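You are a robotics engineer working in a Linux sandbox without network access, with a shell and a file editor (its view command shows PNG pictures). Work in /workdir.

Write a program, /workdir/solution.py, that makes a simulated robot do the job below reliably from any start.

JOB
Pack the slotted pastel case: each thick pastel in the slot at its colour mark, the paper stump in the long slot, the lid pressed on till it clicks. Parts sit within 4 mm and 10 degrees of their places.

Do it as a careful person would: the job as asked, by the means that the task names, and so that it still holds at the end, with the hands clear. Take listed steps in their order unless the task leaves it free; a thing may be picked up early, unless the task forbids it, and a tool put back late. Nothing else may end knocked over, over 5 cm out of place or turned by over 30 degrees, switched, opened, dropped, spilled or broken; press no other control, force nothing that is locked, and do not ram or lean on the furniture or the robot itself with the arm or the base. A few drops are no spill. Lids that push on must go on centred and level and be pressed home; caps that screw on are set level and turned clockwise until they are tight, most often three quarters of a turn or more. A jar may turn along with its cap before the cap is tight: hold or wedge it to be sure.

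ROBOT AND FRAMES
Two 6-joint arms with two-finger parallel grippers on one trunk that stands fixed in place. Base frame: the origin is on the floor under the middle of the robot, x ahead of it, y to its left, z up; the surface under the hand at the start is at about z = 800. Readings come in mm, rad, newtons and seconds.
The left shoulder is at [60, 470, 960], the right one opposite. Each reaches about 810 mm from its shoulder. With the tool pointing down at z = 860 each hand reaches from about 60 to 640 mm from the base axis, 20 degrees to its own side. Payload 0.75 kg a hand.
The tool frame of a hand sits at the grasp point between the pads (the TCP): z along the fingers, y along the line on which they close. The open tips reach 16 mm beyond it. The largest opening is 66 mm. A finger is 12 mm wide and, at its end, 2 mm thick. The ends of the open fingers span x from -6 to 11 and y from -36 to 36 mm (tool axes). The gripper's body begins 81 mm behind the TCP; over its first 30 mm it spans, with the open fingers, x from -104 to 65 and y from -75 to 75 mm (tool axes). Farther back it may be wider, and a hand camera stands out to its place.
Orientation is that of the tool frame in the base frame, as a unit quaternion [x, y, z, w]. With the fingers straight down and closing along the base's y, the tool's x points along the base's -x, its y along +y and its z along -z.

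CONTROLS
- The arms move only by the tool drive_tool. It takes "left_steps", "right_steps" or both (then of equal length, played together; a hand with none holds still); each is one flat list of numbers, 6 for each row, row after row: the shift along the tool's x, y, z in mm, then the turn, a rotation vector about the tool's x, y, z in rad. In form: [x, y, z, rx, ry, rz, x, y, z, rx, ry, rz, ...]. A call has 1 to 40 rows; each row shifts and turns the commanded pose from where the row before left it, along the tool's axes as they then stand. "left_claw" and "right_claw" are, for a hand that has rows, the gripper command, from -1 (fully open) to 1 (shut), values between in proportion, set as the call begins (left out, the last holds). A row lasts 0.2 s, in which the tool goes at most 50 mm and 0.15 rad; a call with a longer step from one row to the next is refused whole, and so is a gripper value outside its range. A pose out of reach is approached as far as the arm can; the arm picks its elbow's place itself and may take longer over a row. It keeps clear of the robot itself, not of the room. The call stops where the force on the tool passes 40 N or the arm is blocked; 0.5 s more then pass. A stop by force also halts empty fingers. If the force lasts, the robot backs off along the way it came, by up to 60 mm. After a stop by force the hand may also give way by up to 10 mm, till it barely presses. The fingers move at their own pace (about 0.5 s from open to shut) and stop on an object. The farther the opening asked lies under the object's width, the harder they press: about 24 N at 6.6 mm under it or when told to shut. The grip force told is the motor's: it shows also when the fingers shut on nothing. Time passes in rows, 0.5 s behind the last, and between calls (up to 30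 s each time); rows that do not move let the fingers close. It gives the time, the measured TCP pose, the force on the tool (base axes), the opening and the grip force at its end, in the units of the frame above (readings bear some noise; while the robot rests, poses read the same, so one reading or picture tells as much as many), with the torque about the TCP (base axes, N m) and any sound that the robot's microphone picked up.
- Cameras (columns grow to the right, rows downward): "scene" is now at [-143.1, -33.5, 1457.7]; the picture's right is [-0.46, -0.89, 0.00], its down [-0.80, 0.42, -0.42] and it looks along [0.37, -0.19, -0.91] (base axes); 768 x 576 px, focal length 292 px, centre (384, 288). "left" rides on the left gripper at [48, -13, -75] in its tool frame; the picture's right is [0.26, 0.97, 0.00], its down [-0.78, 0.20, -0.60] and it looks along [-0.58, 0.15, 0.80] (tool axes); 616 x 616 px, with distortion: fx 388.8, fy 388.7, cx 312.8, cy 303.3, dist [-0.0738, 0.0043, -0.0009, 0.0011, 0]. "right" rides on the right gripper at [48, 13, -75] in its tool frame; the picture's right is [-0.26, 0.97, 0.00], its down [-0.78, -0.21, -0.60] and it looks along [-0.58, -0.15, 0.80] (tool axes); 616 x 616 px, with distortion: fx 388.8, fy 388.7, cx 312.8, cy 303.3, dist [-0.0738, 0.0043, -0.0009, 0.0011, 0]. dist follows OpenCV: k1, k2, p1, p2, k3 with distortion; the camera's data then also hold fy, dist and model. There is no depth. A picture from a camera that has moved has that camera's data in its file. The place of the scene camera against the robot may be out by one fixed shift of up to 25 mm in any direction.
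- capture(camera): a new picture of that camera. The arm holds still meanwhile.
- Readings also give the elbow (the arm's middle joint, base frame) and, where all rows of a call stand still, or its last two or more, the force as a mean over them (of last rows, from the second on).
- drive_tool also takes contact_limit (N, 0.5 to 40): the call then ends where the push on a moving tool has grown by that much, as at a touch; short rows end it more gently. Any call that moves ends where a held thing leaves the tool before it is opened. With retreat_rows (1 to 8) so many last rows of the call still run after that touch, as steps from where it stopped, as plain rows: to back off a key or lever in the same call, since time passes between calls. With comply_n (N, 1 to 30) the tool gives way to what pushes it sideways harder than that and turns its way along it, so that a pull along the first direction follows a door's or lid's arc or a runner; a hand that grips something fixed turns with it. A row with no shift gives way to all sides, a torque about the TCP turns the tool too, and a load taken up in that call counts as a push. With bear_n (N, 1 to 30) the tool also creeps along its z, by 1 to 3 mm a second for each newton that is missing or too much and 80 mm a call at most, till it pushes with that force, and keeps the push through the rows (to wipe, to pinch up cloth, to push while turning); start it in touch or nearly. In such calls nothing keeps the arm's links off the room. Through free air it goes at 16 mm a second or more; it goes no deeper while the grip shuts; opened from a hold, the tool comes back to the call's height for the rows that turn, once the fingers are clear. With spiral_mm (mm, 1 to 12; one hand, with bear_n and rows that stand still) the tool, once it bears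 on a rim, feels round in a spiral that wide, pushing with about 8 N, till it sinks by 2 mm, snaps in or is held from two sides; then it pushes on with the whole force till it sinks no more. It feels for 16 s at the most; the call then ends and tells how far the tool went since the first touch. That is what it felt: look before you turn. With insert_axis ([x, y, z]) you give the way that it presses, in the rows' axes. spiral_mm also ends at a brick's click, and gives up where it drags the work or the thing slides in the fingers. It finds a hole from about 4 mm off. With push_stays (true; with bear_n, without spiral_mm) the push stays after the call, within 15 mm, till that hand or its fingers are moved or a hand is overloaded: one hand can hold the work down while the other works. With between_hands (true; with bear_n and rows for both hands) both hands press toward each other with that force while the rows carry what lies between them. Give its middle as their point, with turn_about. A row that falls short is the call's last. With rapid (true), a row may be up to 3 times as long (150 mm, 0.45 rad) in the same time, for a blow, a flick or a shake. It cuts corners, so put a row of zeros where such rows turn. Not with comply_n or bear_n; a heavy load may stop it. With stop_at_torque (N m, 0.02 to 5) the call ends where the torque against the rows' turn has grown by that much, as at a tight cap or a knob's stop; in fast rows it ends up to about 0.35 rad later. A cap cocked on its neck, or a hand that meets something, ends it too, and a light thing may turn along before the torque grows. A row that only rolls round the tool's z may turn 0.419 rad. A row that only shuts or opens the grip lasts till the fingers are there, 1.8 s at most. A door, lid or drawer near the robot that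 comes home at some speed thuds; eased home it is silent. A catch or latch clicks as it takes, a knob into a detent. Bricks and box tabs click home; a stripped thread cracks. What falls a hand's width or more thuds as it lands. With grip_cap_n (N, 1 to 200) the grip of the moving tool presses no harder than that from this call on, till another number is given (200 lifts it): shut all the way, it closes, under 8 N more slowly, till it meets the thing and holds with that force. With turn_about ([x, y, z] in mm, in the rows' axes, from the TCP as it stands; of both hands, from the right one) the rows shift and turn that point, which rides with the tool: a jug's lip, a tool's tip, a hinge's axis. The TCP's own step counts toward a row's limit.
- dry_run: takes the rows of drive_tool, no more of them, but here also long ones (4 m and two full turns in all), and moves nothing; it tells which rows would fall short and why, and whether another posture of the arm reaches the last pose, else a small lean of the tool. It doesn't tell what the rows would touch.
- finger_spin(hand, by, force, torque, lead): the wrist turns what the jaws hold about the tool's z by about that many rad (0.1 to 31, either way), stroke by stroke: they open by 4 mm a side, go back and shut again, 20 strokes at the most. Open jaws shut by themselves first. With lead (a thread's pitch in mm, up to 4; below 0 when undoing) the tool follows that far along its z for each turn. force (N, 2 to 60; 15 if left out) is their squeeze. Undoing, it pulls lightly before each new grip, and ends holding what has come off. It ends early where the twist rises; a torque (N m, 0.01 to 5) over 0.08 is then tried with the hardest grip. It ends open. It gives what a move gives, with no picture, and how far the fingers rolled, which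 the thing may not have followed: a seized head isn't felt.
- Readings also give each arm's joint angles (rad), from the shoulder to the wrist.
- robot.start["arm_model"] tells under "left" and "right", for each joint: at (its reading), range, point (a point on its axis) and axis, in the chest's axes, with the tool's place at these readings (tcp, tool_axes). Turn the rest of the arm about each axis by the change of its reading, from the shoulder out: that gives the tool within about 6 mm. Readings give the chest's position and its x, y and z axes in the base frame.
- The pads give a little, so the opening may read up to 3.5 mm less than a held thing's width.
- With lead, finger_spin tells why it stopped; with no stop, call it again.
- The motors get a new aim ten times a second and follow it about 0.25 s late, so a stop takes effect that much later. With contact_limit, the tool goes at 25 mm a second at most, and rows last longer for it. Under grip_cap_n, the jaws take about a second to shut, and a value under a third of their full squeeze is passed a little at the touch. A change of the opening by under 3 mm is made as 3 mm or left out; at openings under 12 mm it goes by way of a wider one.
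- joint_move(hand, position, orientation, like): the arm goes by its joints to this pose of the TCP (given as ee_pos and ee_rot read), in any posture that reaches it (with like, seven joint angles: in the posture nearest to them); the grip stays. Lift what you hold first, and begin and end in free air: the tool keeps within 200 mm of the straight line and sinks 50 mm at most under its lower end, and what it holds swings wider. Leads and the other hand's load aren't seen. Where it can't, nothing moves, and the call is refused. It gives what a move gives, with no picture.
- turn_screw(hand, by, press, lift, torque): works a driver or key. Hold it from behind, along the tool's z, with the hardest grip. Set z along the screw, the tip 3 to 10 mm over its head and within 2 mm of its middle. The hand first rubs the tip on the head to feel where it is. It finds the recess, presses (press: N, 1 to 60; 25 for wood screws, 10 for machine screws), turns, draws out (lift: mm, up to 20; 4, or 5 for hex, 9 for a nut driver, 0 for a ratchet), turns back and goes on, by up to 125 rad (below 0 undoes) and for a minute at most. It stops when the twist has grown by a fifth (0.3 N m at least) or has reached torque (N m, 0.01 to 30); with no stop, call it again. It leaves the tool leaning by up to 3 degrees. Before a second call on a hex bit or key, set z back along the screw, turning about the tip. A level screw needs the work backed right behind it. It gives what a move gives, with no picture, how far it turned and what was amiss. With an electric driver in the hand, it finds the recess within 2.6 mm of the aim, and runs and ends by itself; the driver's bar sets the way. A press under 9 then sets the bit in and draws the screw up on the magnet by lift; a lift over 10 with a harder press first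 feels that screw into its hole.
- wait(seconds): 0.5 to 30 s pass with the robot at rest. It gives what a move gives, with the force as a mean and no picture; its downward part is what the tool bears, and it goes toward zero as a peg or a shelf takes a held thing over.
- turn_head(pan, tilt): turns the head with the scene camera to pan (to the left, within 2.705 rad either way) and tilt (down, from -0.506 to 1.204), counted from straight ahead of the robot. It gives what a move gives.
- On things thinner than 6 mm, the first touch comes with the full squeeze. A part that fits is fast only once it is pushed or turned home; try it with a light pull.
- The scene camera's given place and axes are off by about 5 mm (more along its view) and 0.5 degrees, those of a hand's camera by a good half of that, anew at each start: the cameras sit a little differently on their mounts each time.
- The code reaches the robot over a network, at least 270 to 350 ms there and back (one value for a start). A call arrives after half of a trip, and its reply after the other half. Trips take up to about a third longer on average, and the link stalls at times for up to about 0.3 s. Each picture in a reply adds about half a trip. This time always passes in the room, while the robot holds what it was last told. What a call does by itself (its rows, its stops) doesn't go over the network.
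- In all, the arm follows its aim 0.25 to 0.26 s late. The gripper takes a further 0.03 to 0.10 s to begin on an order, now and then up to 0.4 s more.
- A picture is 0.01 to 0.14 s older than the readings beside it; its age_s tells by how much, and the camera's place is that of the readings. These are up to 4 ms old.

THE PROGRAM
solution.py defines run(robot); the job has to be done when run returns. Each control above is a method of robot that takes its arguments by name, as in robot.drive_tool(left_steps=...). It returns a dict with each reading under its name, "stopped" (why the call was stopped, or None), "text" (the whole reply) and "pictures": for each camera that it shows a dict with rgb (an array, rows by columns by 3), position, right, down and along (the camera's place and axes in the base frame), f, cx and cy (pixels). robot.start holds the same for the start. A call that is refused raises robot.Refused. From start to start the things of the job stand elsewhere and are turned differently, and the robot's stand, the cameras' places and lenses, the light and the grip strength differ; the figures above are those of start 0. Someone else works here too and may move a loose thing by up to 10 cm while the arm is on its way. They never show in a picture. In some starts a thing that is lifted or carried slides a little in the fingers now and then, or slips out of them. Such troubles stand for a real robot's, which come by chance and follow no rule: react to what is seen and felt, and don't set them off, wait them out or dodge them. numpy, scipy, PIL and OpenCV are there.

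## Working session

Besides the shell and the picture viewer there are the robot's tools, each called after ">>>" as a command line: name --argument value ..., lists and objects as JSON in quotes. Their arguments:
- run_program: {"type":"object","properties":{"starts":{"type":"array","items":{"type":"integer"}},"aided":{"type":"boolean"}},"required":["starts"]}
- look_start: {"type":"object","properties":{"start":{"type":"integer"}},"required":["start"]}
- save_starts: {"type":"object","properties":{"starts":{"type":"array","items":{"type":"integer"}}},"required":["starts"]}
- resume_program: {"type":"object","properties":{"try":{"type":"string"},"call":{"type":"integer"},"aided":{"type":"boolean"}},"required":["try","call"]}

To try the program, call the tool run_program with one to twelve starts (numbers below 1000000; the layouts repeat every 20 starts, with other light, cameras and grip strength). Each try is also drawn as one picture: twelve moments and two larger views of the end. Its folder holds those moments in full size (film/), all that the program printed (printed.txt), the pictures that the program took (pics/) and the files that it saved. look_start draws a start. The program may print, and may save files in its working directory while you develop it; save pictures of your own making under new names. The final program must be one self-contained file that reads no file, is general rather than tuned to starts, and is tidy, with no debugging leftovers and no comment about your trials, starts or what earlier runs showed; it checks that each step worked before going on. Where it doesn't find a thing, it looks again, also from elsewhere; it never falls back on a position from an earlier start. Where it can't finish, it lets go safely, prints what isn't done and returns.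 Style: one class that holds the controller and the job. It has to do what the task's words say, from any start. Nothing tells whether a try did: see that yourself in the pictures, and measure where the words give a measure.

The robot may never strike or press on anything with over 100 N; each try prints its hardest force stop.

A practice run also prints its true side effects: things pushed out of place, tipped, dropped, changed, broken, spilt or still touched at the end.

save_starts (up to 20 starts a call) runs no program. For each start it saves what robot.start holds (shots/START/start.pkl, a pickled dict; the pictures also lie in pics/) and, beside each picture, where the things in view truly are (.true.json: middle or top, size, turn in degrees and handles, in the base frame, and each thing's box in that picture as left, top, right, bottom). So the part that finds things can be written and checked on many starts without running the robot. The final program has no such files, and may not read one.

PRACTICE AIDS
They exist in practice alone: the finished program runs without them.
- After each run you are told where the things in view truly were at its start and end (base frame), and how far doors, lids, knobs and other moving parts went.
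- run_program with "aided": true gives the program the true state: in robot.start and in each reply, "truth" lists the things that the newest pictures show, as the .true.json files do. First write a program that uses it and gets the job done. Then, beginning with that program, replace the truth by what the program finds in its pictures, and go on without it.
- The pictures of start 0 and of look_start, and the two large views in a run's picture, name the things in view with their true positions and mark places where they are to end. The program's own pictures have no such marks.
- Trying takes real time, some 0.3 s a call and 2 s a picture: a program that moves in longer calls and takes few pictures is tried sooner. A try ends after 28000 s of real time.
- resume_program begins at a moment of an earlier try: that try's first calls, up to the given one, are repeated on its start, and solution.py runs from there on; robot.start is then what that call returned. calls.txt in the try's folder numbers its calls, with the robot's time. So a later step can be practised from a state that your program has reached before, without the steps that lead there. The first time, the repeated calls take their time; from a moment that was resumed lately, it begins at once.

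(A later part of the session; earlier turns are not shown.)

>>> run_program --starts '[143,147,141,153,148,149,150,155,156,158,159]' --aided true

```text
start 143: the program ran to its end; ended at 497 s after 268 calls; force stops 0; side effects: none; picture: runs/013_start143/film.png
truly, at the start (base frame, mm): slotted pastel case middle [491.0, -133.0, 810.0], turned -93.0 degrees; thick cream pastel middle [443.0, 114.0, 814.0], turned 11.0 degrees; thick yellow pastel middle [486.0, 282.0, 814.0], turned 11.0 degrees; thick pink pastel middle [515.0, 128.0, 814.0], turned 11.0 degrees; thick orange pastel middle [414.0, 268.0, 814.0], turned 11.0 degrees; thick red pastel middle [421.0, 229.0, 814.0], turned 11.0 degrees; thick brown pastel middle [435.0, 153.0, 814.0], turned 11.0 degrees; thick white pastel middle [500.0, 205.0, 814.0], turned 11.0 degrees; thick grey pastel middle [493.0, 243.0, 814.0], turned 11.0 degrees; thick teal pastel middle [428.0, 191.0, 814.0], turned 11.0 degrees; thick blue pastel middle [450.0, 76.0, 814.0], turned 11.0 degrees; thick purple pastel middle [508.0, 166.0, 814.0], turned 11.0 degrees; thick black pastel middle [522.0, 90.0, 814.0], turned 11.0 degrees; thick paper stump middle [442.0, 315.0, 814.0], turned 11.0 degrees; pastel case lid middle [479.0, -444.0, 821.0], turned -101.0 degrees; ribbed sorting board middle [464.0, 198.0, 805.0], turned -79.0 degrees
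truly, at the end (base frame, mm): slotted pastel case middle [492.0, -132.0, 810.0], turned -93.0 degrees; thick cream pastel middle [443.0, 114.0, 814.0], turned 11.0 degrees; thick yellow pastel middle [486.0, 282.0, 814.0], turned 11.0 degrees; thick pink pastel middle [515.0, 128.0, 814.0], turned 11.0 degrees; thick orange pastel middle [414.0, 268.0, 814.0], turned 11.0 degrees; thick red pastel middle [421.0, 229.0, 814.0], turned 11.0 degrees; thick brown pastel middle [435.0, 153.0, 814.0], turned 11.0 degrees; thick white pastel middle [500.0, 205.0, 814.0], turned 11.0 degrees; thick grey pastel middle [493.0, 243.0, 814.0], turned 11.0 degrees; thick teal pastel middle [428.0, 191.0, 814.0], turned 11.0 degrees; thick blue pastel middle [450.0, 76.0, 814.0], turned 11.0 degrees; thick purple pastel middle [508.0, 166.0, 814.0], turned 11.0 degrees; thick black pastel middle [522.0, 90.0, 814.0], turned 11.0 degrees; thick paper stump middle [442.0, 315.0, 814.0], turned 11.0 degrees; pastel case lid middle [492.0, -132.0, 838.0], turned -93.0 degrees; graphite stick middle [621.0, -141.0, 803.0], turned 122.0 degrees
cpu 13 pics 79 clock 496

start 147: the program ran to its end; ended at 504 s after 271 calls; force stops 0; side effects: none; picture: runs/013_start147/film.png
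truly, at the start (base frame, mm): slotted pastel case middle [443.0, -49.0, 810.0], turned -88.0 degrees; thick cream pastel middle [349.0, 203.0, 814.0], turned -6.0 degrees; thick yellow pastel middle [438.0, 351.0, 814.0], turned -6.0 degrees; thick pink pastel middle [418.0, 115.0, 808.0], turned 178.0 degrees; thick orange pastel middle [364.0, 358.0, 814.0], turned -6.0 degrees; thick red pastel middle [360.0, 319.0, 814.0], turned -6.0 degrees; thick brown pastel middle [353.0, 242.0, 814.0], turned -6.0 degrees; thick white pastel middle [430.0, 274.0, 814.0], turned -6.0 degrees; thick grey pastel middle [434.0, 312.0, 814.0], turned -6.0 degrees; thick teal pastel middle [356.0, 281.0, 814.0], turned -6.0 degrees; thick blue pastel middle [345.0, 164.0, 814.0], turned -6.0 degrees; thick purple pastel middle [426.0, 235.0, 814.0], turned -6.0 degrees; thick black pastel middle [418.0, 157.0, 814.0], turned -6.0 degrees; thick paper stump middle [405.0, 396.0, 814.0], turned -6.0 degrees; pastel case lid middle [417.0, -361.0, 821.0], turned 91.0 degrees; graphite stick middle [571.0, -41.0, 803.0], turned 122.0 degrees
truly, at the end (base frame, mm): slotted pastel case middle [443.0, -49.0, 810.0], turned -87.0 degrees; thick cream pastel middle [349.0, 203.0, 814.0], turned -6.0 degrees; thick yellow pastel middle [438.0, 351.0, 814.0], turned -6.0 degrees; thick pink pastel middle [418.0, 115.0, 808.0], turned 178.0 degrees; thick orange pastel middle [364.0, 358.0, 814.0], turned -6.0 degrees; thick red pastel middle [360.0, 319.0, 814.0], turned -6.0 degrees; thick brown pastel middle [353.0, 242.0, 814.0], turned -6.0 degrees; thick white pastel middle [430.0, 274.0, 814.0], turned -6.0 degrees; thick grey pastel middle [434.0, 312.0, 814.0], turned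 -6.0 degrees; thick teal pastel middle [356.0, 281.0, 814.0], turned -6.0 degrees; thick blue pastel middle [345.0, 164.0, 814.0], turned -6.0 degrees; thick purple pastel middle [426.0, 235.0, 814.0], turned -6.0 degrees; thick black pastel middle [418.0, 157.0, 814.0], turned -6.0 degrees; thick paper stump middle [405.0, 396.0, 814.0], turned -6.0 degrees; pastel case lid middle [443.0, -49.0, 838.0], turned 93.0 degrees; graphite stick middle [571.0, -41.0, 803.0], turned 122.0 degrees
cpu 12 pics 76 clock 504

start 141: the program ran to its end; ended at 3381 s after 1694 calls; force stops 0; side effects: value rest tipped; value rest on the floor; value yellow on the floor; value red on the floor; value yellow broken; value pink broken; picture: runs/013_start141/film.png
truly, at the start (base frame, mm): slotted pastel case middle [431.0, -140.0, 810.0], turned -84.0 degrees; thick cream pastel middle [358.0, 107.0, 814.0], turned -9.0 degrees; thick yellow pastel middle [456.0, 249.0, 814.0], turned -9.0 degrees; thick pink pastel middle [431.0, 95.0, 814.0], turned -9.0 degrees; thick orange pastel middle [383.0, 261.0, 814.0], turned -9.0 degrees; thick red pastel middle [377.0, 223.0, 814.0], turned -9.0 degrees; thick brown pastel middle [330.0, 150.0, 814.0], turned 176.0 degrees; thick white pastel middle [443.0, 173.0, 814.0], turned -9.0 degrees; thick grey pastel middle [450.0, 211.0, 814.0], turned -9.0 degrees; thick teal pastel middle [370.0, 184.0, 814.0], turned -9.0 degrees; thick blue pastel middle [352.0, 69.0, 814.0], turned -9.0 degrees; thick purple pastel middle [437.0, 134.0, 814.0], turned -9.0 degrees; thick black pastel middle [425.0, 57.0, 814.0], turned -9.0 degrees; thick paper stump middle [426.0, 296.0, 814.0], turned -9.0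 degrees; pastel case lid middle [416.0, -467.0, 821.0], turned 100.0 degrees; ribbed sorting board middle [407.0, 178.0, 805.0], turned -99.0 degrees
truly, at the end (base frame, mm): slotted pastel case middle [412.0, -146.0, 810.0], turned -87.0 degrees; thick white pastel middle [449.0, -37.0, 817.0], turned 2.0 degrees; thick grey pastel middle [451.0, -72.0, 817.0], turned 1.0 degrees; thick teal pastel middle [450.0, -108.0, 817.0], turned 2.0 degrees; thick blue pastel middle [454.0, -143.0, 817.0], turned -4.0 degrees; thick purple pastel middle [454.0, -177.0, 817.0], turned 3.0 degrees; thick black pastel middle [457.0, -214.0, 817.0], turned 2.0 degrees; thick paper stump middle [281.0, 512.0, 808.0], turned 14.0 degrees; pastel case lid middle [419.0, -547.0, 821.0], turned 99.0 degrees; cream pastel middle [588.0, -374.0, 807.0], turned -52.0 degrees; graphite stick middle [571.0, -141.0, 803.0], turned 122.0 degrees; blank pastel card middle [655.0, 295.0, 803.0], turned -88.0 degrees; oak moulding sample middle [580.0, -95.0, 805.0], turned 108.0 degrees; sunset painting middle [681.0, -352.0, 808.0], turned -63.0 degrees; walnut moulding sample middle [626.0, -99.0, 805.0], turned 108.0 degrees; blending stump middle [625.0, 71.0, 805.0], turned -6.0 degrees
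truly, parts that move: fixative pump slides from 0 (shut) to 6 (open) mm: -0 at the start, -0 to -0 on the way, -0 at the end; desk fan speed dial turns from 0 (shut) to 120 (open) degrees: 0 at the start, 0 to 0 on the way, 0 at the end; desk fan vanes turns from 0 (shut) to 180 (open) degrees: 0 at the start, 0 to 0 on the way, 0 at the end
Setback: the white rod does not seem to lie in its slot.
Setback: the grey rod slipped out of the left hand.
Setback: the black rod slipped out of the right hand.
Setback: the right hand missed the black rod.
Setback: the left hand missed the black rod.
Setback: the right hand missed the black rod.
Setback: the right hand missed the black rod.
Setback: the orange rod is not where it was.
Setback: the right hand missed the brown rod.
Setback: the right hand missed the orange rod.
Not done: the lid is not on; not in their slots: cream, yellow, pink, orange, red, brown, stump.
cpu 796 pics 676 clock 3381

start 153: the program ran to its end; ended at 1811 s after 969 calls; force stops 0; side effects: none; picture: runs/013_start153/film.png
truly, at the start (base frame, mm): slotted pastel case middle [438.0, -205.0, 810.0], turned -93.0 degrees; thick cream pastel middle [337.0, 31.0, 814.0], turned 0.0 degrees; thick yellow pastel middle [411.0, 187.0, 814.0], turned 0.0 degrees; thick pink pastel middle [494.0, 57.0, 808.0], turned 94.0 degrees; thick orange pastel middle [337.0, 187.0, 814.0], turned 0.0 degrees; thick red pastel middle [337.0, 148.0, 814.0], turned 0.0 degrees; thick brown pastel middle [337.0, 70.0, 814.0], turned 0.0 degrees; thick white pastel middle [411.0, 109.0, 814.0], turned 0.0 degrees; thick grey pastel middle [411.0, 148.0, 814.0], turned 0.0 degrees; thick teal pastel middle [337.0, 109.0, 814.0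], turned 0.0 degrees; thick blue pastel middle [337.0, -8.0, 814.0], turned 0.0 degrees; thick purple pastel middle [411.0, 70.0, 814.0], turned 0.0 degrees; thick black pastel middle [495.0, -15.0, 808.0], turned 91.0 degrees; thick paper stump middle [374.0, 228.0, 814.0], turned 0.0 degrees; pastel case lid middle [420.0, -519.0, 821.0], turned -82.0 degrees; ribbed sorting board middle [374.0, 109.0, 805.0], turned -90.0 degrees
truly, at the end (base frame, mm): slotted pastel case middle [439.0, -204.0, 810.0], turned -93.0 degrees; pastel case lid middle [439.0, -204.0, 838.0], turned -93.0 degrees; ribbed sorting board middle [375.0, 113.0, 805.0], turned -91.0 degrees; cream pastel middle [588.0, -424.0, 807.0], turned -52.0 degrees; oak moulding sample middle [580.0, -145.0, 805.0], turned 108.0 degrees; blank pastel card middle [655.0, 245.0, 803.0], turned -88.0 degrees; walnut moulding sample middle [626.0, -149.0, 805.0], turned 108.0 degrees; sunset painting middle [681.0, -402.0, 808.0], turned -63.0 degrees; microfibre cloth middle [680.0, 473.0, 811.0], its own corners [[598.0, 551.0, 803.0], [596.0, 541.0, 809.0], [584.0, 535.0, 812.0], [605.0, 552.0, 820.0]], 27% lying open; sanding block middle [672.0, -154.0, 810.0], turned -89.0 degrees
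Setback: the white rod slipped out of the right hand.
Setback: the blue rod slipped out of the right hand.
Setback: the cream rod slipped out of the right hand.
Setback: the brown rod slipped out of the right hand.
Setback: the stump rod slipped out of the left hand.
The case is packed and shut.
cpu 294 pics 266 clock 1811

start 148: the program ran to its end; ended at 1244 s after 725 calls; force stops 0; side effects: none; picture: runs/013_start148/film.png
truly, at the start (base frame, mm): slotted pastel case middle [327.0, -83.0, 810.0], turned -88.0 degrees; thick cream pastel middle [317.0, 147.0, 814.0], turned 6.0 degrees; thick yellow pastel middle [374.0, 310.0, 814.0], turned 6.0 degrees; thick pink pastel middle [391.0, 155.0, 814.0], turned 6.0 degrees; thick orange pastel middle [301.0, 302.0, 814.0], turned 6.0 degrees; thick red pastel middle [305.0, 263.0, 814.0], turned 6.0 degrees; thick brown pastel middle [313.0, 186.0, 814.0], turned 6.0 degrees; thick white pastel middle [382.0, 233.0, 814.0], turned 6.0 degrees; thick grey pastel middle [378.0, 272.0, 814.0], turned 6.0 degrees; thick teal pastel middle [309.0, 225.0, 814.0], turned 6.0 degrees; thick blue pastel middle [321.0, 108.0, 814.0], turned 6.0 degrees; thick purple pastel middle [387.0, 194.0, 814.0], turned 6.0 degrees; thick black pastel middle [395.0, 116.0, 814.0], turned 6.0 degrees; thick paper stump middle [333.0, 347.0, 814.0], turned 6.0 degrees; pastel case lid middle [369.0, -398.0, 821.0], turned -103.0 degrees; oak moulding sample middle [530.0, -45.0, 805.0], turned 108.0 degrees
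truly, at the end (base frame, mm): slotted pastel case middle [327.0, -83.0, 810.0], turned -88.0 degrees; pastel case lid middle [327.0, -83.0, 838.0], turned -88.0 degrees; ribbed sorting board middle [347.0, 228.0, 805.0], turned -87.0 degrees; cream pastel middle [538.0, -324.0, 807.0], turned -52.0 degrees; blank pastel card middle [605.0, 345.0, 803.0], turned -88.0 degrees; graphite stick middle [521.0, -91.0, 803.0], turned 122.0 degrees; sunset painting middle [631.0, -302.0, 808.0], turned -63.0 degrees; blending stump middle [575.0, 121.0, 805.0], turned -6.0 degrees; oak moulding sample middle [530.0, -45.0, 805.0], turned 108.0 degrees; fixative pump middle [670.0, 175.0, 996.0], slid to -0.0 (shut 0.0, open 6.0); pencil middle [590.0, 95.0, 804.0], turned 3.0 degrees; fixative bottle middle [670.0, 175.0, 890.0], turned -90.0 degrees; walnut moulding sample middle [576.0, -49.0, 805.0], turned 108.0 degrees; terracotta pastel middle [671.0, -482.0, 811.0], turned -92.0 degrees; microfibre cloth middle [630.0, 573.0, 811.0], its own corners [[548.0, 651.0, 803.0], [546.0, 640.0, 809.0], [534.0, 634.0, 812.0], [555.0, 652.0, 820.0]], 27% lying open; brown pastel middle [663.0, -522.0, 813.0], turned -119.0 degrees
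truly, parts that move: fixative pump slides from 0 (shut) to 6 (open) mm: -0 at the start, -0 to -0 on the way, -0 at the end
!! 35 stopped in row 2 (left hand): the held thing left the tool; the commanded pose is now the measured one
Setback: the brown rod does not seem to lie in its slot.
The case is packed and shut.
cpu 145 pics 192 clock 1244

start 149: the program ran to its end; ended at 1468 s after 864 calls; force stops 0; side effects: none; picture: runs/013_start149/film.png
truly, at the start (base frame, mm): slotted pastel case middle [534.0, -107.0, 810.0], turned -93.0 degrees; thick cream pastel middle [453.0, 158.0, 814.0], turned -4.0 degrees; thick yellow pastel middle [538.0, 309.0, 814.0], turned -4.0 degrees; thick pink pastel middle [598.0, 147.0, 808.0], turned 79.0 degrees; thick orange pastel middle [465.0, 314.0, 814.0], turned -4.0 degrees; thick red pastel middle [461.0, 275.0, 814.0], turned -4.0 degrees; thick brown pastel middle [456.0, 198.0, 814.0], turned -4.0 degrees; thick white pastel middle [532.0, 231.0, 814.0], turned -4.0 degrees; thick grey pastel middle [535.0, 270.0, 814.0], turned -4.0 degrees; thick teal pastel middle [458.0, 236.0, 814.0], turned -4.0 degrees; thick blue pastel middle [429.0, 85.0, 811.0], turned -66.0 degrees; thick purple pastel middle [530.0, 192.0, 814.0], turned -4.0 degrees; thick black pastel middle [524.0, 114.0, 814.0], turned -4.0 degrees; thick paper stump middle [504.0, 352.0, 814.0], turned -4.0 degrees; pastel case lid middle [528.0, -414.0, 821.0], turned -94.0 degrees; ribbed sorting board middle [495.0, 234.0, 805.0], turned -94.0 degrees
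truly, at the end (base frame, mm): slotted pastel case middle [534.0, -107.0, 810.0], turned -93.0 degrees; thick cream pastel middle [500.0, 4.0, 817.0], turned 1.0 degrees; thick yellow pastel middle [499.0, -31.0, 817.0], turned -3.0 degrees; thick pink pastel middle [495.0, -72.0, 818.0], turned -3.0 degrees; thick orange pastel middle [491.0, -105.0, 817.0], turned 0.0 degrees; thick red pastel middle [494.0, -144.0, 818.0], turned -3.0 degrees; thick brown pastel middle [493.0, -176.0, 818.0], turned -6.0 degrees; pastel case lid middle [534.0, -107.0, 838.0], turned -93.0 degrees; ribbed sorting board middle [496.0, 231.0, 805.0], turned -94.0 degrees; cream pastel middle [688.0, -324.0, 807.0], turned -52.0 degrees; graphite stick middle [671.0, -91.0, 803.0], turned 122.0 degrees
Setback: the white rod could not be brought over its place.
Setback: not all rods are in their slots.
The case is packed and shut.
cpu 145 pics 222 clock 1468

start 150: the program ran to its end; ended at 1293 s after 727 calls; force stops 0; side effects: none; picture: runs/013_start150/film.png
truly, at the start (base frame, mm): slotted pastel case middle [435.0, -138.0, 810.0], turned -97.0 degrees; thick cream pastel middle [342.0, 110.0, 814.0], turned -2.0 degrees; thick yellow pastel middle [421.0, 263.0, 814.0], turned -2.0 degrees; thick pink pastel middle [416.0, 107.0, 814.0], turned -2.0 degrees; thick orange pastel middle [348.0, 266.0, 814.0], turned -2.0 degrees; thick red pastel middle [346.0, 227.0, 814.0], turned -2.0 degrees; thick brown pastel middle [343.0, 149.0, 814.0], turned -2.0 degrees; thick white pastel middle [498.0, 111.0, 808.0], turned 85.0 degrees; thick grey pastel middle [420.0, 224.0, 814.0], turned -2.0 degrees; thick teal pastel middle [344.0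, 188.0, 814.0], turned -2.0 degrees; thick blue pastel middle [340.0, 71.0, 814.0], turned -2.0 degrees; thick purple pastel middle [417.0, 146.0, 814.0], turned -2.0 degrees; thick black pastel middle [414.0, 68.0, 814.0], turned -2.0 degrees; thick paper stump middle [386.0, 306.0, 814.0], turned -2.0 degrees; pastel case lid middle [402.0, -463.0, 821.0], turned -87.0 degrees; ribbed sorting board middle [381.0, 187.0, 805.0], turned -92.0 degrees
truly, at the end (base frame, mm): slotted pastel case middle [435.0, -138.0, 810.0], turned -97.0 degrees; thick red pastel middle [390.0, -170.0, 818.0], turned -10.0 degrees; pastel case lid middle [435.0, -138.0, 838.0], turned -97.0 degrees; ribbed sorting board middle [382.0, 186.0, 805.0], turned -92.0 degrees; cream pastel middle [588.0, -374.0, 807.0], turned -52.0 degrees; graphite stick middle [571.0, -141.0, 803.0], turned 122.0 degrees; oak moulding sample middle [580.0, -95.0, 805.0], turned 108.0 degrees; blank pastel card middle [655.0, 295.0, 803.0], turned -88.0 degrees; sunset painting middle [681.0, -352.0, 808.0], turned -63.0 degrees; walnut moulding sample middle [626.0, -99.0, 805.0], turned 108.0 degrees; microfibre cloth middle [680.0, 523.0, 811.0], its own corners [[598.0, 601.0, 803.0], [596.0, 590.0, 809.0], [584.0, 584.0, 812.0], [605.0, 602.0, 820.0]], 27% lying open; blending stump middle [625.0, 71.0, 805.0], turned -6.0 degrees; sanding block middle [672.0, -104.0, 810.0], turned -89.0 degrees
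The case is packed and shut.
cpu 93 pics 170 clock 1293

start 155: the program ran to its end; ended at 1149 s after 666 calls; force stops 0; side effects: none; picture: runs/013_start155/film.png
truly, at the start (base frame, mm): slotted pastel case middle [368.0, -94.0, 810.0], turned 104.0 degrees; thick cream pastel middle [350.0, 155.0, 814.0], turned 6.0 degrees; thick yellow pastel middle [409.0, 317.0, 814.0], turned 6.0 degrees; thick pink pastel middle [424.0, 162.0, 814.0], turned 6.0 degrees; thick orange pastel middle [335.0, 310.0, 814.0], turned 6.0 degrees; thick red pastel middle [339.0, 271.0, 814.0], turned 6.0 degrees; thick brown pastel middle [346.0, 194.0, 814.0], turned 6.0 degrees; thick white pastel middle [416.0, 240.0, 814.0], turned 6.0 degrees; thick grey pastel middle [412.0, 278.0, 814.0], turned 6.0 degrees; thick teal pastel middle [271.0, 243.0, 808.0], turned -80.0 degrees; thick blue pastel middle [354.0, 116.0, 814.0], turned 6.0 degrees; thick purple pastel middle [420.0, 201.0, 814.0], turned 6.0 degrees; thick black pastel middle [427.0, 123.0, 814.0], turned 6.0 degrees; thick paper stump middle [368.0, 354.0, 814.0], turned 6.0 degrees; pastel case lid middle [334.0, -410.0, 821.0], turned 97.0 degrees; graphite stick middle [521.0, -91.0, 803.0], turned 122.0 degrees
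truly, at the end (base frame, mm): slotted pastel case middle [368.0, -94.0, 810.0], turned 104.0 degrees; pastel case lid middle [368.0, -94.0, 838.0], turned 104.0 degrees; ribbed sorting board middle [380.0, 234.0, 805.0], turned -85.0 degrees; cream pastel middle [538.0, -324.0, 807.0], turned -52.0 degrees; blank pastel card middle [605.0, 345.0, 803.0], turned -88.0 degrees; graphite stick middle [521.0, -91.0, 803.0], turned 122.0 degrees; sunset painting middle [631.0, -302.0, 808.0], turned -63.0 degrees; blending stump middle [575.0, 121.0, 805.0], turned -6.0 degrees; fixative pump middle [670.0, 175.0, 996.0], slid to -0.0 (shut 0.0, open 6.0); pencil middle [590.0, 95.0, 804.0], turned 3.0 degrees; oak moulding sample middle [530.0, -45.0, 805.0], turned 108.0 degrees; fixative bottle middle [670.0, 175.0, 890.0], turned -90.0 degrees; terracotta pastel middle [672.0, -482.0, 811.0], turned -92.0 degrees; walnut moulding sample middle [576.0, -49.0, 805.0], turned 108.0 degrees; brown pastel middle [663.0, -522.0, 813.0], turned -119.0 degrees; microfibre cloth middle [630.0, 573.0, 811.0], its own corners [[548.0, 651.0, 803.0], [546.0, 641.0, 809.0], [534.0, 635.0, 812.0], [555.0, 652.0, 820.0]], 27% lying open
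truly, parts that move: fixative pump slides from 0 (shut) to 6 (open) mm: -0 at the start, -0 to -0 on the way, -0 at the end
The case is packed and shut.
cpu 86 pics 151 clock 1149

start 156: the program ran to its end; ended at 1216 s after 712 calls; force stops 0; side effects: none; picture: runs/013_start156/film.png
truly, at the start (base frame, mm): slotted pastel case middle [534.0, -44.0, 810.0], turned -83.0 degrees; thick cream pastel middle [470.0, 204.0, 814.0], turned 2.0 degrees; thick yellow pastel middle [600.0, 314.0, 808.0], turned 90.0 degrees; thick pink pastel middle [544.0, 207.0, 814.0], turned 2.0 degrees; thick orange pastel middle [466.0, 360.0, 814.0], turned 2.0 degrees; thick red pastel middle [467.0, 321.0, 814.0], turned 2.0 degrees; thick brown pastel middle [469.0, 244.0, 814.0], turned 2.0 degrees; thick white pastel middle [541.0, 285.0, 814.0], turned 2.0 degrees; thick grey pastel middle [541.0, 324.0, 814.0], turned 2.0 degrees; thick teal pastel middle [467.0, 283.0, 814.0], turned 2.0 degrees; thick blue pastel middle [471.0, 165.0, 814.0], turned 2.0 degrees; thick purple pastel middle [543.0, 246.0, 814.0], turned 2.0 degrees; thick black pastel middle [545.0, 168.0, 814.0], turned 2.0 degrees; thick paper stump middle [501.0, 403.0, 814.0], turned 2.0 degrees; pastel case lid middle [547.0, -356.0, 821.0], turned -92.0 degrees; ribbed sorting board middle [505.0, 284.0, 805.0], turned -88.0 degrees
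truly, at the end (base frame, mm): slotted pastel case middle [535.0, -44.0, 810.0], turned -83.0 degrees; pastel case lid middle [535.0, -44.0, 838.0], turned -83.0 degrees; ribbed sorting board middle [505.0, 284.0, 805.0], turned -88.0 degrees; cream pastel middle [688.0, -274.0, 807.0], turned -52.0 degrees
The case is packed and shut.
cpu 98 pics 166 clock 1216

start 158: the program ran to its end; ended at 1224 s after 690 calls; force stops 0; side effects: none; picture: runs/013_start158/film.png
truly, at the start (base frame, mm): slotted pastel case middle [469.0, -210.0, 810.0], turned -87.0 degrees; thick cream pastel middle [441.0, 43.0, 814.0], turned 12.0 degrees; thick yellow pastel middle [482.0, 210.0, 814.0], turned 12.0 degrees; thick pink pastel middle [513.0, 58.0, 814.0], turned 12.0 degrees; thick orange pastel middle [409.0, 196.0, 814.0], turned 12.0 degrees; thick red pastel middle [417.0, 157.0, 814.0], turned 12.0 degrees; thick brown pastel middle [433.0, 81.0, 814.0], turned 12.0 degrees; thick white pastel middle [497.0, 134.0, 814.0], turned 12.0 degrees; thick grey pastel middle [490.0, 172.0, 814.0], turned 12.0 degrees; thick teal pastel middle [425.0, 119.0, 814.0], turned 12.0 degrees; thick blue pastel middle [449.0, 5.0, 814.0], turned 12.0 degrees; thick purple pastel middle [506.0, 96.0, 814.0], turned 12.0 degrees; thick black pastel middle [541.0, -26.0, 808.0], turned 23.0 degrees; thick paper stump middle [437.0, 243.0, 814.0], turned 12.0 degrees; pastel case lid middle [463.0, -513.0, 821.0], turned -92.0 degrees; ribbed sorting board middle [461.0, 127.0, 805.0], turned -78.0 degrees
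truly, at the end (base frame, mm): slotted pastel case middle [470.0, -210.0, 810.0], turned -87.0 degrees; thick cream pastel middle [422.0, -105.0, 817.0], turned 5.0 degrees; thick yellow pastel middle [426.0, -141.0, 817.0], turned 7.0 degrees; thick pink pastel middle [427.0, -174.0, 817.0], turned 4.0 degrees; thick orange pastel middle [428.0, -209.0, 817.0], turned 4.0 degrees; pastel case lid middle [470.0, -210.0, 838.0], turned -87.0 degrees; ribbed sorting board middle [461.0, 127.0, 805.0], turned -78.0 degrees; cream pastel middle [638.0, -424.0, 807.0], turned -52.0 degrees; graphite stick middle [621.0, -191.0, 803.0], turned 122.0 degrees; oak moulding sample middle [630.0, -145.0, 805.0], turned 108.0 degrees; blank pastel card middle [705.0, 245.0, 803.0], turned -88.0 degrees; walnut moulding sample middle [676.0, -149.0, 805.0], turned 108.0 degrees
The case is packed and shut.
cpu 87 pics 159 clock 1224

start 159: the program ran to its end; ended at 1275 s after 773 calls; force stops 0; side effects: none; picture: runs/013_start159/film.png
truly, at the start (base frame, mm): slotted pastel case middle [474.0, -155.0, 810.0], turned -95.0 degrees; thick cream pastel middle [442.0, 115.0, 814.0], turned 7.0 degrees; thick yellow pastel middle [495.0, 280.0, 814.0], turned 7.0 degrees; thick pink pastel middle [515.0, 125.0, 814.0], turned 7.0 degrees; thick orange pastel middle [422.0, 270.0, 814.0], turned 7.0 degrees; thick red pastel middle [427.0, 231.0, 814.0], turned 7.0 degrees; thick brown pastel middle [437.0, 154.0, 814.0], turned 7.0 degrees; thick white pastel middle [505.0, 202.0, 814.0], turned 7.0 degrees; thick grey pastel middle [500.0, 241.0, 814.0], turned 7.0 degrees; thick teal pastel middle [431.0, 193.0, 814.0], turned 7.0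 degrees; thick blue pastel middle [447.0, 77.0, 814.0], turned 7.0 degrees; thick purple pastel middle [510.0, 164.0, 814.0], turned 7.0 degrees; thick black pastel middle [520.0, 86.0, 814.0], turned 7.0 degrees; thick paper stump middle [453.0, 316.0, 814.0], turned 7.0 degrees; pastel case lid middle [426.0, -454.0, 821.0], turned -89.0 degrees; ribbed sorting board middle [468.0, 198.0, 805.0], turned -83.0 degrees
truly, at the end (base frame, mm): slotted pastel case middle [474.0, -155.0, 810.0], turned -95.0 degrees; thick cream pastel middle [447.0, -46.0, 817.0], turned -7.0 degrees; thick yellow pastel middle [437.0, -79.0, 817.0], turned 0.0 degrees; thick pink pastel middle [436.0, -117.0, 817.0], turned -4.0 degrees; thick orange pastel middle [435.0, -154.0, 817.0], turned -5.0 degrees; thick red pastel middle [430.0, -188.0, 817.0], turned -4.0 degrees; thick brown pastel middle [429.0, -225.0, 818.0], turned -3.0 degrees; pastel case lid middle [474.0, -155.0, 838.0], turned -95.0 degrees; ribbed sorting board middle [468.0, 197.0, 805.0], turned -83.0 degrees; cream pastel middle [638.0, -374.0, 807.0], turned -52.0 degrees; oak moulding sample middle [630.0, -95.0, 805.0], turned 108.0 degrees; blank pastel card middle [705.0, 295.0, 803.0], turned -88.0 degrees; sunset painting middle [731.0, -352.0, 808.0], turned -63.0 degrees; walnut moulding sample middle [676.0, -99.0, 805.0], turned 108.0 degrees
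The case is packed and shut.
cpu 91 pics 170 clock 1275
```

```bash
cd /workdir && sed 's/np\.//g' runs/013_start141/events.txt | cut -c1-175 | head -90
```

```text
[27 t108] examine black [426.9  56.7 808.6] 0.36 -> 0.36 4.2 [44. 42. 50. 51.] [-63.  -4. -21. -41.]
[27 t108] stock 13 [] 0
[27 t108] transfer white case lr lift 2.5 6.1 pitch 0 10
[29 t129] fingers left 21 26.2
[32 t152] moved board [2.1 2.8 0.4] 27 29
[32 t152] moved case [-2.2 -1.3 -0.2] 59 59
[35 t177] moved case [-4.3 -7.4 -0.5] 158 161
[36 t180] moved case [ 4.4  0.2 -0.1] 57 57
[37 t202] fingers right 24 13.9
[37 t206] fingers right 24 13.9
[37 t210] fingers right 24 14.1
[38 t214] moved case [-5.9 -2.4  1.4] 77 77
[41 t223] slot doubt white [None, None] False
[41 t223] recover 29.6 65.9
[56 t303] examine black [427.   59.8 807.4] 0.34 -> 0.36 4.2 [41. 47. 51. 51.] [-63.  -4. -21. -42.]
[56 t303] stock 13 [('stump', 0.52, 2.6)] 0
[56 t303] transfer white case rr lift 1.1 6.1 pitch 10 10
[65 t371] slot doubt white [2.6, -1.7] True
[65 t371] transfer grey case lr lift 2.5 5.2 pitch 0 0
[68 t405] dropped grey
[68 t405] recover 24.3 65.9
[83 t478] examine black [424.4  58.5 808.4] 0.36 -> 0.36 4.1 [35. 52. 53. 52.] [-61.  -4. -20. -40.]
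[83 t478] stock 13 [] 1
[83 t478] [{'name': 'thick grey pastel', 'centre': [438.0, 115.0, 816.0], 'size': [47.0, 18.0, 16.0], 'yaw': -9.0, 'tilt': 145, 'foot_top_z': [804.0, 827.0]}] [array([436.7, 1
[83 t478] transfer grey case lr lift 10.8 5.2 pitch 0 0
[83 t478] by ends grey
[84 t490] fingers left 0 45.0 lr lift 2.5 5.2 pitch 0 0
[94 t585] transfer teal case lr lift 2.5 5.2 pitch 0 0
[103 t664] transfer blue case lr lift 2.5 5.2 pitch 0 0
[112 t740] transfer purple case lr lift 2.5 5.2 pitch 0 0
[121 t810] transfer black case lr lift 2.5 5.2 pitch 0 0
[127 t868] dropped black
[127 t868] recover 29.6 24.3
[142 t944] examine black [255.7  66.4 803.6] 0.29 -> 0.19 -0.4 [23. 33. 12.  8.] [-105.    9.  -11.  -88.]
[145 t954] examine black [469.4  25.3 802. ] 0.25 -> 0.25 1.2 [31. 22. 50. 13.] [-143.   10.   -3. -124.]
[155 t1009] examine black [ 448.7 -163.6  819.6] 0.35 -> 0.36 5.2 [40. 42. 46. 36.] [-101.    5.   -7.  -77.]
[155 t1009] stock 13 [('stump', 0.49, 3.1), ('black', 0.41, 0.4)] 5
[155 t1009] [{'name': 'thick black pastel', 'centre': [450.0, -164.0, 824.0], 'size': [47.0, 18.0, 16.0], 'yaw': 8.0, 'tilt': 178, 'foot_top_z': [815.0, 833.0]}] [array([ 448.
[155 t1009] transfer black case rr lift 0.0 6.9 pitch 20 20
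[156 t1013] aim black 6
[157 t1015] aim black 6
[158 t1018] aim black 3
[158 t1030] fingers right 0 0.0
[158 t1030] recover 65.5 0.0
[173 t1111] examine black [262.4  55.3 804.3] 0.32 -> 0.18 -0.8 [18. 28. 12. 12.] [-110.    9.  -12.  -93.]
[176 t1121] examine black [271.4  89.4 803.5] 0.25 -> 0.17 -1.0 [32. 18.  9. 10.] [-125.   14.   -7.  -97.]
[177 t1126] moved board [ -3.9 -23.4   0. ] 93 116
[178 t1129] moved board [ 8.5 56.3 -0. ] 84 98
[179 t1132] examine black [310.  119.4 801.2] 0.25 -> 0.2 -0.4 [11. 48.  9. 43.] [-140.   -4.  -24. -114.]
[181 t1140] moved board [0.3 2.6 0.1] 36 38
[182 t1143] examine black [450.7 148.1 805.7] 0.31 -> 0.31 1.2 [39. 39. 43. 17.] [-21.   3.  -1.  13.]
[182 t1143] stock 13 [('black', 0.34, 2.3)] 5
[182 t1143] [{'name': 'thick black pastel', 'centre': [450.0, -163.0, 824.0], 'size': [47.0, 18.0, 16.0], 'yaw': 8.0, 'tilt': 178, 'foot_top_z': [815.0, 833.0]}] [array([450. 
[182 t1143] transfer black case lr lift 2.5 5.2 pitch 0 0
[183 t1147] aim black 4
[184 t1149] aim black 4
[184 t1159] fingers left 0 0.0
[184 t1159] recover 0.0 65.9
[184 t1166] fingers left 26 8.6
[184 t1170] fingers left 26 8.9
[184 t1174] fingers left 26 8.9
[184 t1180] heard crash, crash, crash, crash, thud, thud, thud, thud
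[194 t1213] moved board [ 55.1  -4.2 -21.9] 92 105
[195 t1216] moved board [-1.4 45.6  0. ] 73 77
[200 t1229] moved board [  0.8 -44.5  -0.1] 117 117
[203 t1259] examine stump [580.2 315.4 808.9] 0.38 -> 0.32 1.7 [64.  8. 26. 23.] [-4.  0.  0.  7.]
[206 t1270] examine stump [714.5 246.4 806.9] 0.35 -> 0.3 -0.1 [ 7. 48. 31. 23.] [-37.   3.   1.   4.]
[209 t1280] examine stump [712.5 302.6 806.8] 0.35 -> 0.31 1.8 [ 7. 65. 21. 26.] [-15.   1.   1.   6.]
[211 t1287] moved board [-2.5 45.2  0.2] 81 88
[212 t1290] examine stump [584.  226.8 808.6] 0.34 -> 0.42 4.7 [65.  8. 52. 29.] [-3.  1.  2.  3.]
[215 t1301] examine black [706.1 426.2 803.7] 0.27 -> 0.24 -0.3 [24. 22. 29. 21.] [-53.  13.   8. -35.]
[218 t1311] examine black [717.8 163.9 809. ] 0.26 -> 0.23 -0.8 [28. 16. 22. 28.] [-184.    1.  -21. -162.]
[221 t1322] examine black [668.2 421.9 804. ] 0.25 -> 0.22 -0.6 [22. 23. 26. 18.] [-57.  11.   4. -39.]
[224 t1333] examine black [678.  422.4 803.5] 0.24 -> 0.22 -0.9 [46. 13. 28. 14.] [-52.   8.   2. -33.]
[234 t1386] examine brown [446.7 -53.4 816.4] 0.48 -> 0.49 -99.0 [54. 52. 52. 37.] None
[237 t1396] examine yellow [ 538.4 -201.9  799.7] 0.46 -> 0.48 4.0 [75. 69.  9. 56.] [18.  2. 29. 21.]
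[240 t1406] examine cream [ 538.2 -289.5  798.7] 0.41 -> 0.46 -99.0 [60. 56. 54. 17.] None
[243 t1416] examine black [ 520.2 -203.   799.5] 0.27 -> 0.26 1.2 [39. 58. 16. 12.] [-143.   16.    6. -130.]
[246 t1426] examine black [ 576.1 -136.7  804.5] 0.26 -> 0.23 -99.0 [45. 20. 24. 12.] None
[249 t1436] examine black [ 588.5 -316.4  805.5] 0.27 -> 0.24 -99.0 [36. 26. 12. 19.] None
[254 t1452] moved board [ 27.8 -14.2  -3.8] 83 102
[263 t1497] examine black [660.9 618.3 802.7] 0.27 -> 0.25 -99.0 [51. 26. 12. 25.] None
[266 t1507] examine black [648.3 618.3 801.5] 0.27 -> 0.25 -99.0 [50. 23. 21. 19.] None
[269 t1517] examine black [678.6 426.2 801. ] 0.27 -> 0.25 1.1 [42. 19. 28. 20.] [-158.    8.  -14. -139.]
[272 t1527] examine black [668.2 426.2 802.8] 0.26 -> 0.24 0.3 [33. 20. 17. 25.] [-165.   11.  -13. -144.]
[275 t1538] examine black [658.6 424.8 799.9] 0.26 -> 0.24 0.2 [26. 22. 28. 21.] [-168.   17.  -12. -147.]
[278 t1548] examine cream [717.4 210.8 807.7] 0.3 -> 0.21 -6.3 [ 9. 50. 37.  6.] [-35.   2.   0.   4.]
[285 t1573] stock 9 [('orange', 0.44, 2.6), ('yellow', 0.48, 4.2), ('black', 0.31, 1.0)] 5
[285 t1573] [{'name': 'thick black pastel', 'centre': [450.0, -163.0, 824.0], 'size': [47.0, 18.0, 16.0], 'yaw': 8.0, 'tilt': 178, 'foot_top_z': [815.0, 833.0]}] [array([ 523.
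[285 t1573] transfer black case rr lift 10.9 5.2 pitch 0 0
```

View /workdir/runs/013_start141/film.png

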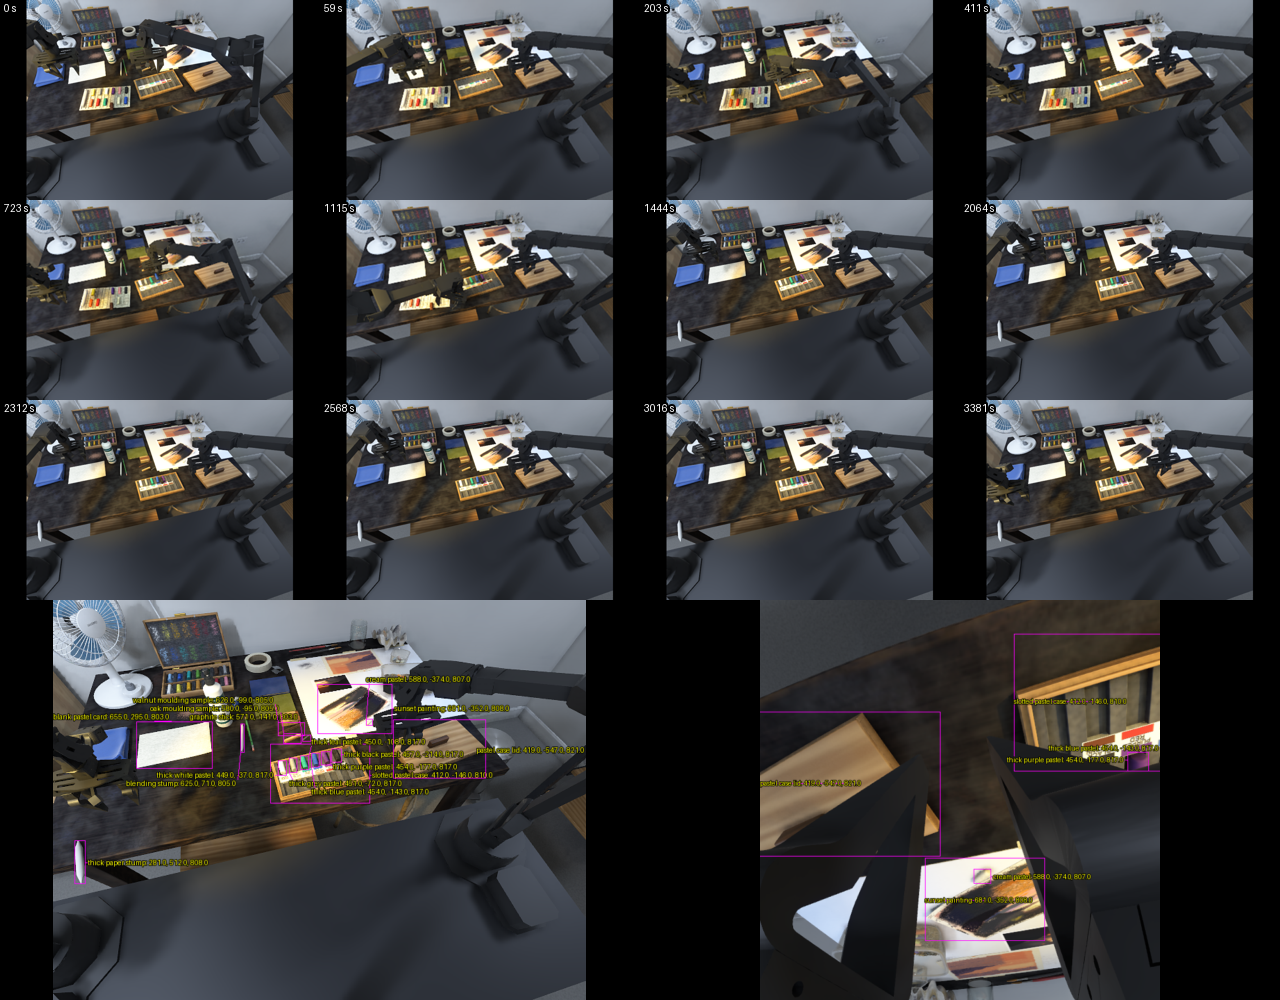

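```bash
cd /workdir && for s in 149 148 150 155 156 158 159; do echo "== $s"; sed 's/np\.//g' runs/013_start$s/events.txt | grep -v -E "\] (transfer|lid|heard snap)" | cut -c1-130 | head -24; done
```

```text
== 149
[27 t104] examine black [522.4 111.9 811.3] 0.35 -> 0.36 4.3 [47. 45. 52. 52.] [-65.   0. -21. -38.]
[27 t104] stock 13 [] 0
[32 t134] moved case [-2.  -1.7 -0.1] 110 118
[33 t136] moved board [-1.3  4.2  0.5] 49 55
[35 t161] recover 29.7 15.5
[50 t248] examine black [522.7 109.9 809.9] 0.36 -> 0.36 4.3 [46. 45. 51. 49.] [-66.   0. -21. -39.]
[50 t248] stock 13 [] 2
[71 t431] slot doubt teal [2.5, -1.4] True
[76 t472] moved board [-0.7  4.7  0.7] 57 63
[83 t519] slot doubt blue [0.6, -1.4] True
[95 t606] slot doubt purple [0.9, 0.1] True
[96 t614] moved board [ 0.1 -5.2 -0.1] 29 29
[97 t616] aim black None
[105 t674] slid right [ 4.6  0.1 -1. ] -2
[107 t681] slid right [-4.2 -0.3  0.4] 0
[138 t940] slot doubt orange [1.2, -2.1] True
[159 t1115] slot doubt brown [1.3, -0.7] True
[178 t1209] slot doubt yellow [None, None] False
[178 t1209] recover 29.7 65.7
[186 t1242] slot doubt orange [1.0, -1.6] True
[193 t1264] stock 13 [] 12
[205 t1366] slot doubt yellow [0.7, -1.0] True
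[213 t1390] slot doubt orange [0.3, 1.0] True
[222 t1455] press 0.0 [ 0.3  0.7 11.9] [ 1.   1.  -1.2] [-7.8, -6.5, 18.5]
== 148
[27 t108] examine black [394.7 114.4 809.6] 0.36 -> 0.36 4.3 [40. 38. 47. 48.] [-63.  -0. -19. -27.]
[27 t108] stock 13 [] 0
[48 t266] slot doubt teal [0.3, 0.2] True
[78 t500] slot doubt black [0.3, -0.9] True
[80 t517] fingers left 21 26.2
[93 t623] slot doubt yellow [3.8, -1.4] True
[102 t674] slot doubt pink [1.7, -0.6] True
[104 t687] fingers left 21 26.2
[110 t733] fingers left 21 26.2
[120 t808] slot doubt red [1.1, -1.9] True
[122 t824] fingers left 21 26.2
[132 t894] slot doubt brown [1.1, 2.1] False
[132 t894] recover 29.8 66.0
[140 t926] slot doubt purple [0.4, -0.2] True
[143 t939] slot doubt brown [0.9, 1.7] False
[153 t994] examine brown [237.2  53.3 805.5] 0.31 -> 0.29 0.3 [46. 43. 13. 14.] [-109.   22.   21.  -93.]
[160 t1018] stock 13 [] 11
[161 t1046] aim brown 5
[162 t1048] aim brown 3
[168 t1082] aim stump 4
[183 t1166] slot doubt grey [0.5, 0.6] True
[192 t1231] press 0.0 [ 0.1 -0.6 10. ] [-0.   0.8 -0.9] [-1.8, -4.3, 18.6]
== 150
[27 t110] examine black [423.8  59.7 811.4] 0.36 -> 0.36 4.3 [45. 45. 53. 53.] [-65.  -2. -18. -42.]
[27 t110] stock 13 [('stump', 0.52, 3.2)] 0
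[57 t376] slot doubt teal [0.5, -0.6] True
[96 t704] slot doubt cream [0.3, -0.9] True
[98 t721] fingers left 21 26.2
[142 t1107] aim stump 5
[158 t1208] slot doubt grey [1.1, -1.1] True
[161 t1220] slot doubt orange [1.1, 0.1] True
[170 t1280] press 0.0 [-0.6  0.2  9.6] [ 0.7  0.5 -1.8] [-8.4, -6.6, 21.0]
== 155
[27 t108] examine black [419.5 125.6 809.4] 0.34 -> 0.36 4.1 [42. 46. 49. 49.] [-57.   1. -19. -33.]
[27 t108] stock 13 [] 0
[28 t111] aim white 4
[142 t1067] slot doubt black [0.6, -1.3] True
[151 t1135] press 0.0 [1.5 0.3 9.7] [ 0.4  0.2 -1.8] [-4.4, -5.7, 17.4]
== 156
[27 t110] examine black [544.1 167.9 812.4] 0.35 -> 0.36 4.1 [46. 49. 52. 52.] [-54.   6.  -8. -33.]
[27 t110] stock 13 [('grey', 0.6, 3.1), ('yellow', 0.63, 3.0), ('stump', 0.51, 3.4), ('orange', 0.5, 3.2)] 0
[33 t159] by ends grey
[34 t178] fingers left 0 44.9 ll lift 4.8 9.2 pitch 28 28
[36 t198] aim grey 4
[38 t219] slid left [ 3.9 -0.3 -0.4] 0
[53 t337] slot doubt teal [2.7, -1.7] True
[83 t576] slot doubt black [1.7, -0.3] True
[91 t641] moved case [-1.5 -2.6  1.1] 131 171
[107 t779] slot doubt pink [2.3, -0.7] True
[151 t1112] slot doubt black [0.4, -0.1] True
[154 t1123] slot doubt yellow [0.7, 0.0] True
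[157 t1134] slot doubt brown [0.4, -0.0] True
[166 t1203] press 0.0 [-0.1 -0.9  8. ] [ 1.9  3.3 -0.9] [-4.4, -8.8, 21.5]
== 158
[27 t109] examine black [539.  -22.8 804.8] 0.33 -> 0.3 3.0 [34. 33. 24. 27.] [-144.   -2.  -19. -114.]
[27 t109] stock 13 [('black', 0.3, 0.9)] 0
[48 t289] slot doubt grey [0.5, -2.4] True
[81 t551] slot doubt black [2.4, 0.1] True
[92 t646] aim yellow 4
[159 t1209] press 0.0 [0.1 0.8 9.8] [ 0.7 -0.  -1.5] [-8.4, -5.2, 21.5]
== 159
[27 t104] examine black [522.5  84.4 809. ] 0.34 -> 0.36 4.0 [35. 42. 47. 45.] [-60.  -3. -22. -34.]
[27 t104] stock 13 [('black', 0.41, 1.5)] 0
[74 t510] aim black None
[74 t525] fingers left 21 26.2
[79 t574] slid right [3.8 0.7 0. ] 0
[93 t681] slot doubt cream [1.3, 0.1] True
[104 t784] fingers left 21 26.6
[141 t1100] slot doubt brown [0.4, -1.8] True
[158 t1194] slot doubt grey [1.2, -1.6] True
[161 t1205] slot doubt yellow [0.7, -1.0] True
[170 t1262] press 0.0 [ 0.2  0.2 10.5] [ 0.6  0.6 -1.7] [-4.1, -4.5, 17.4]
```

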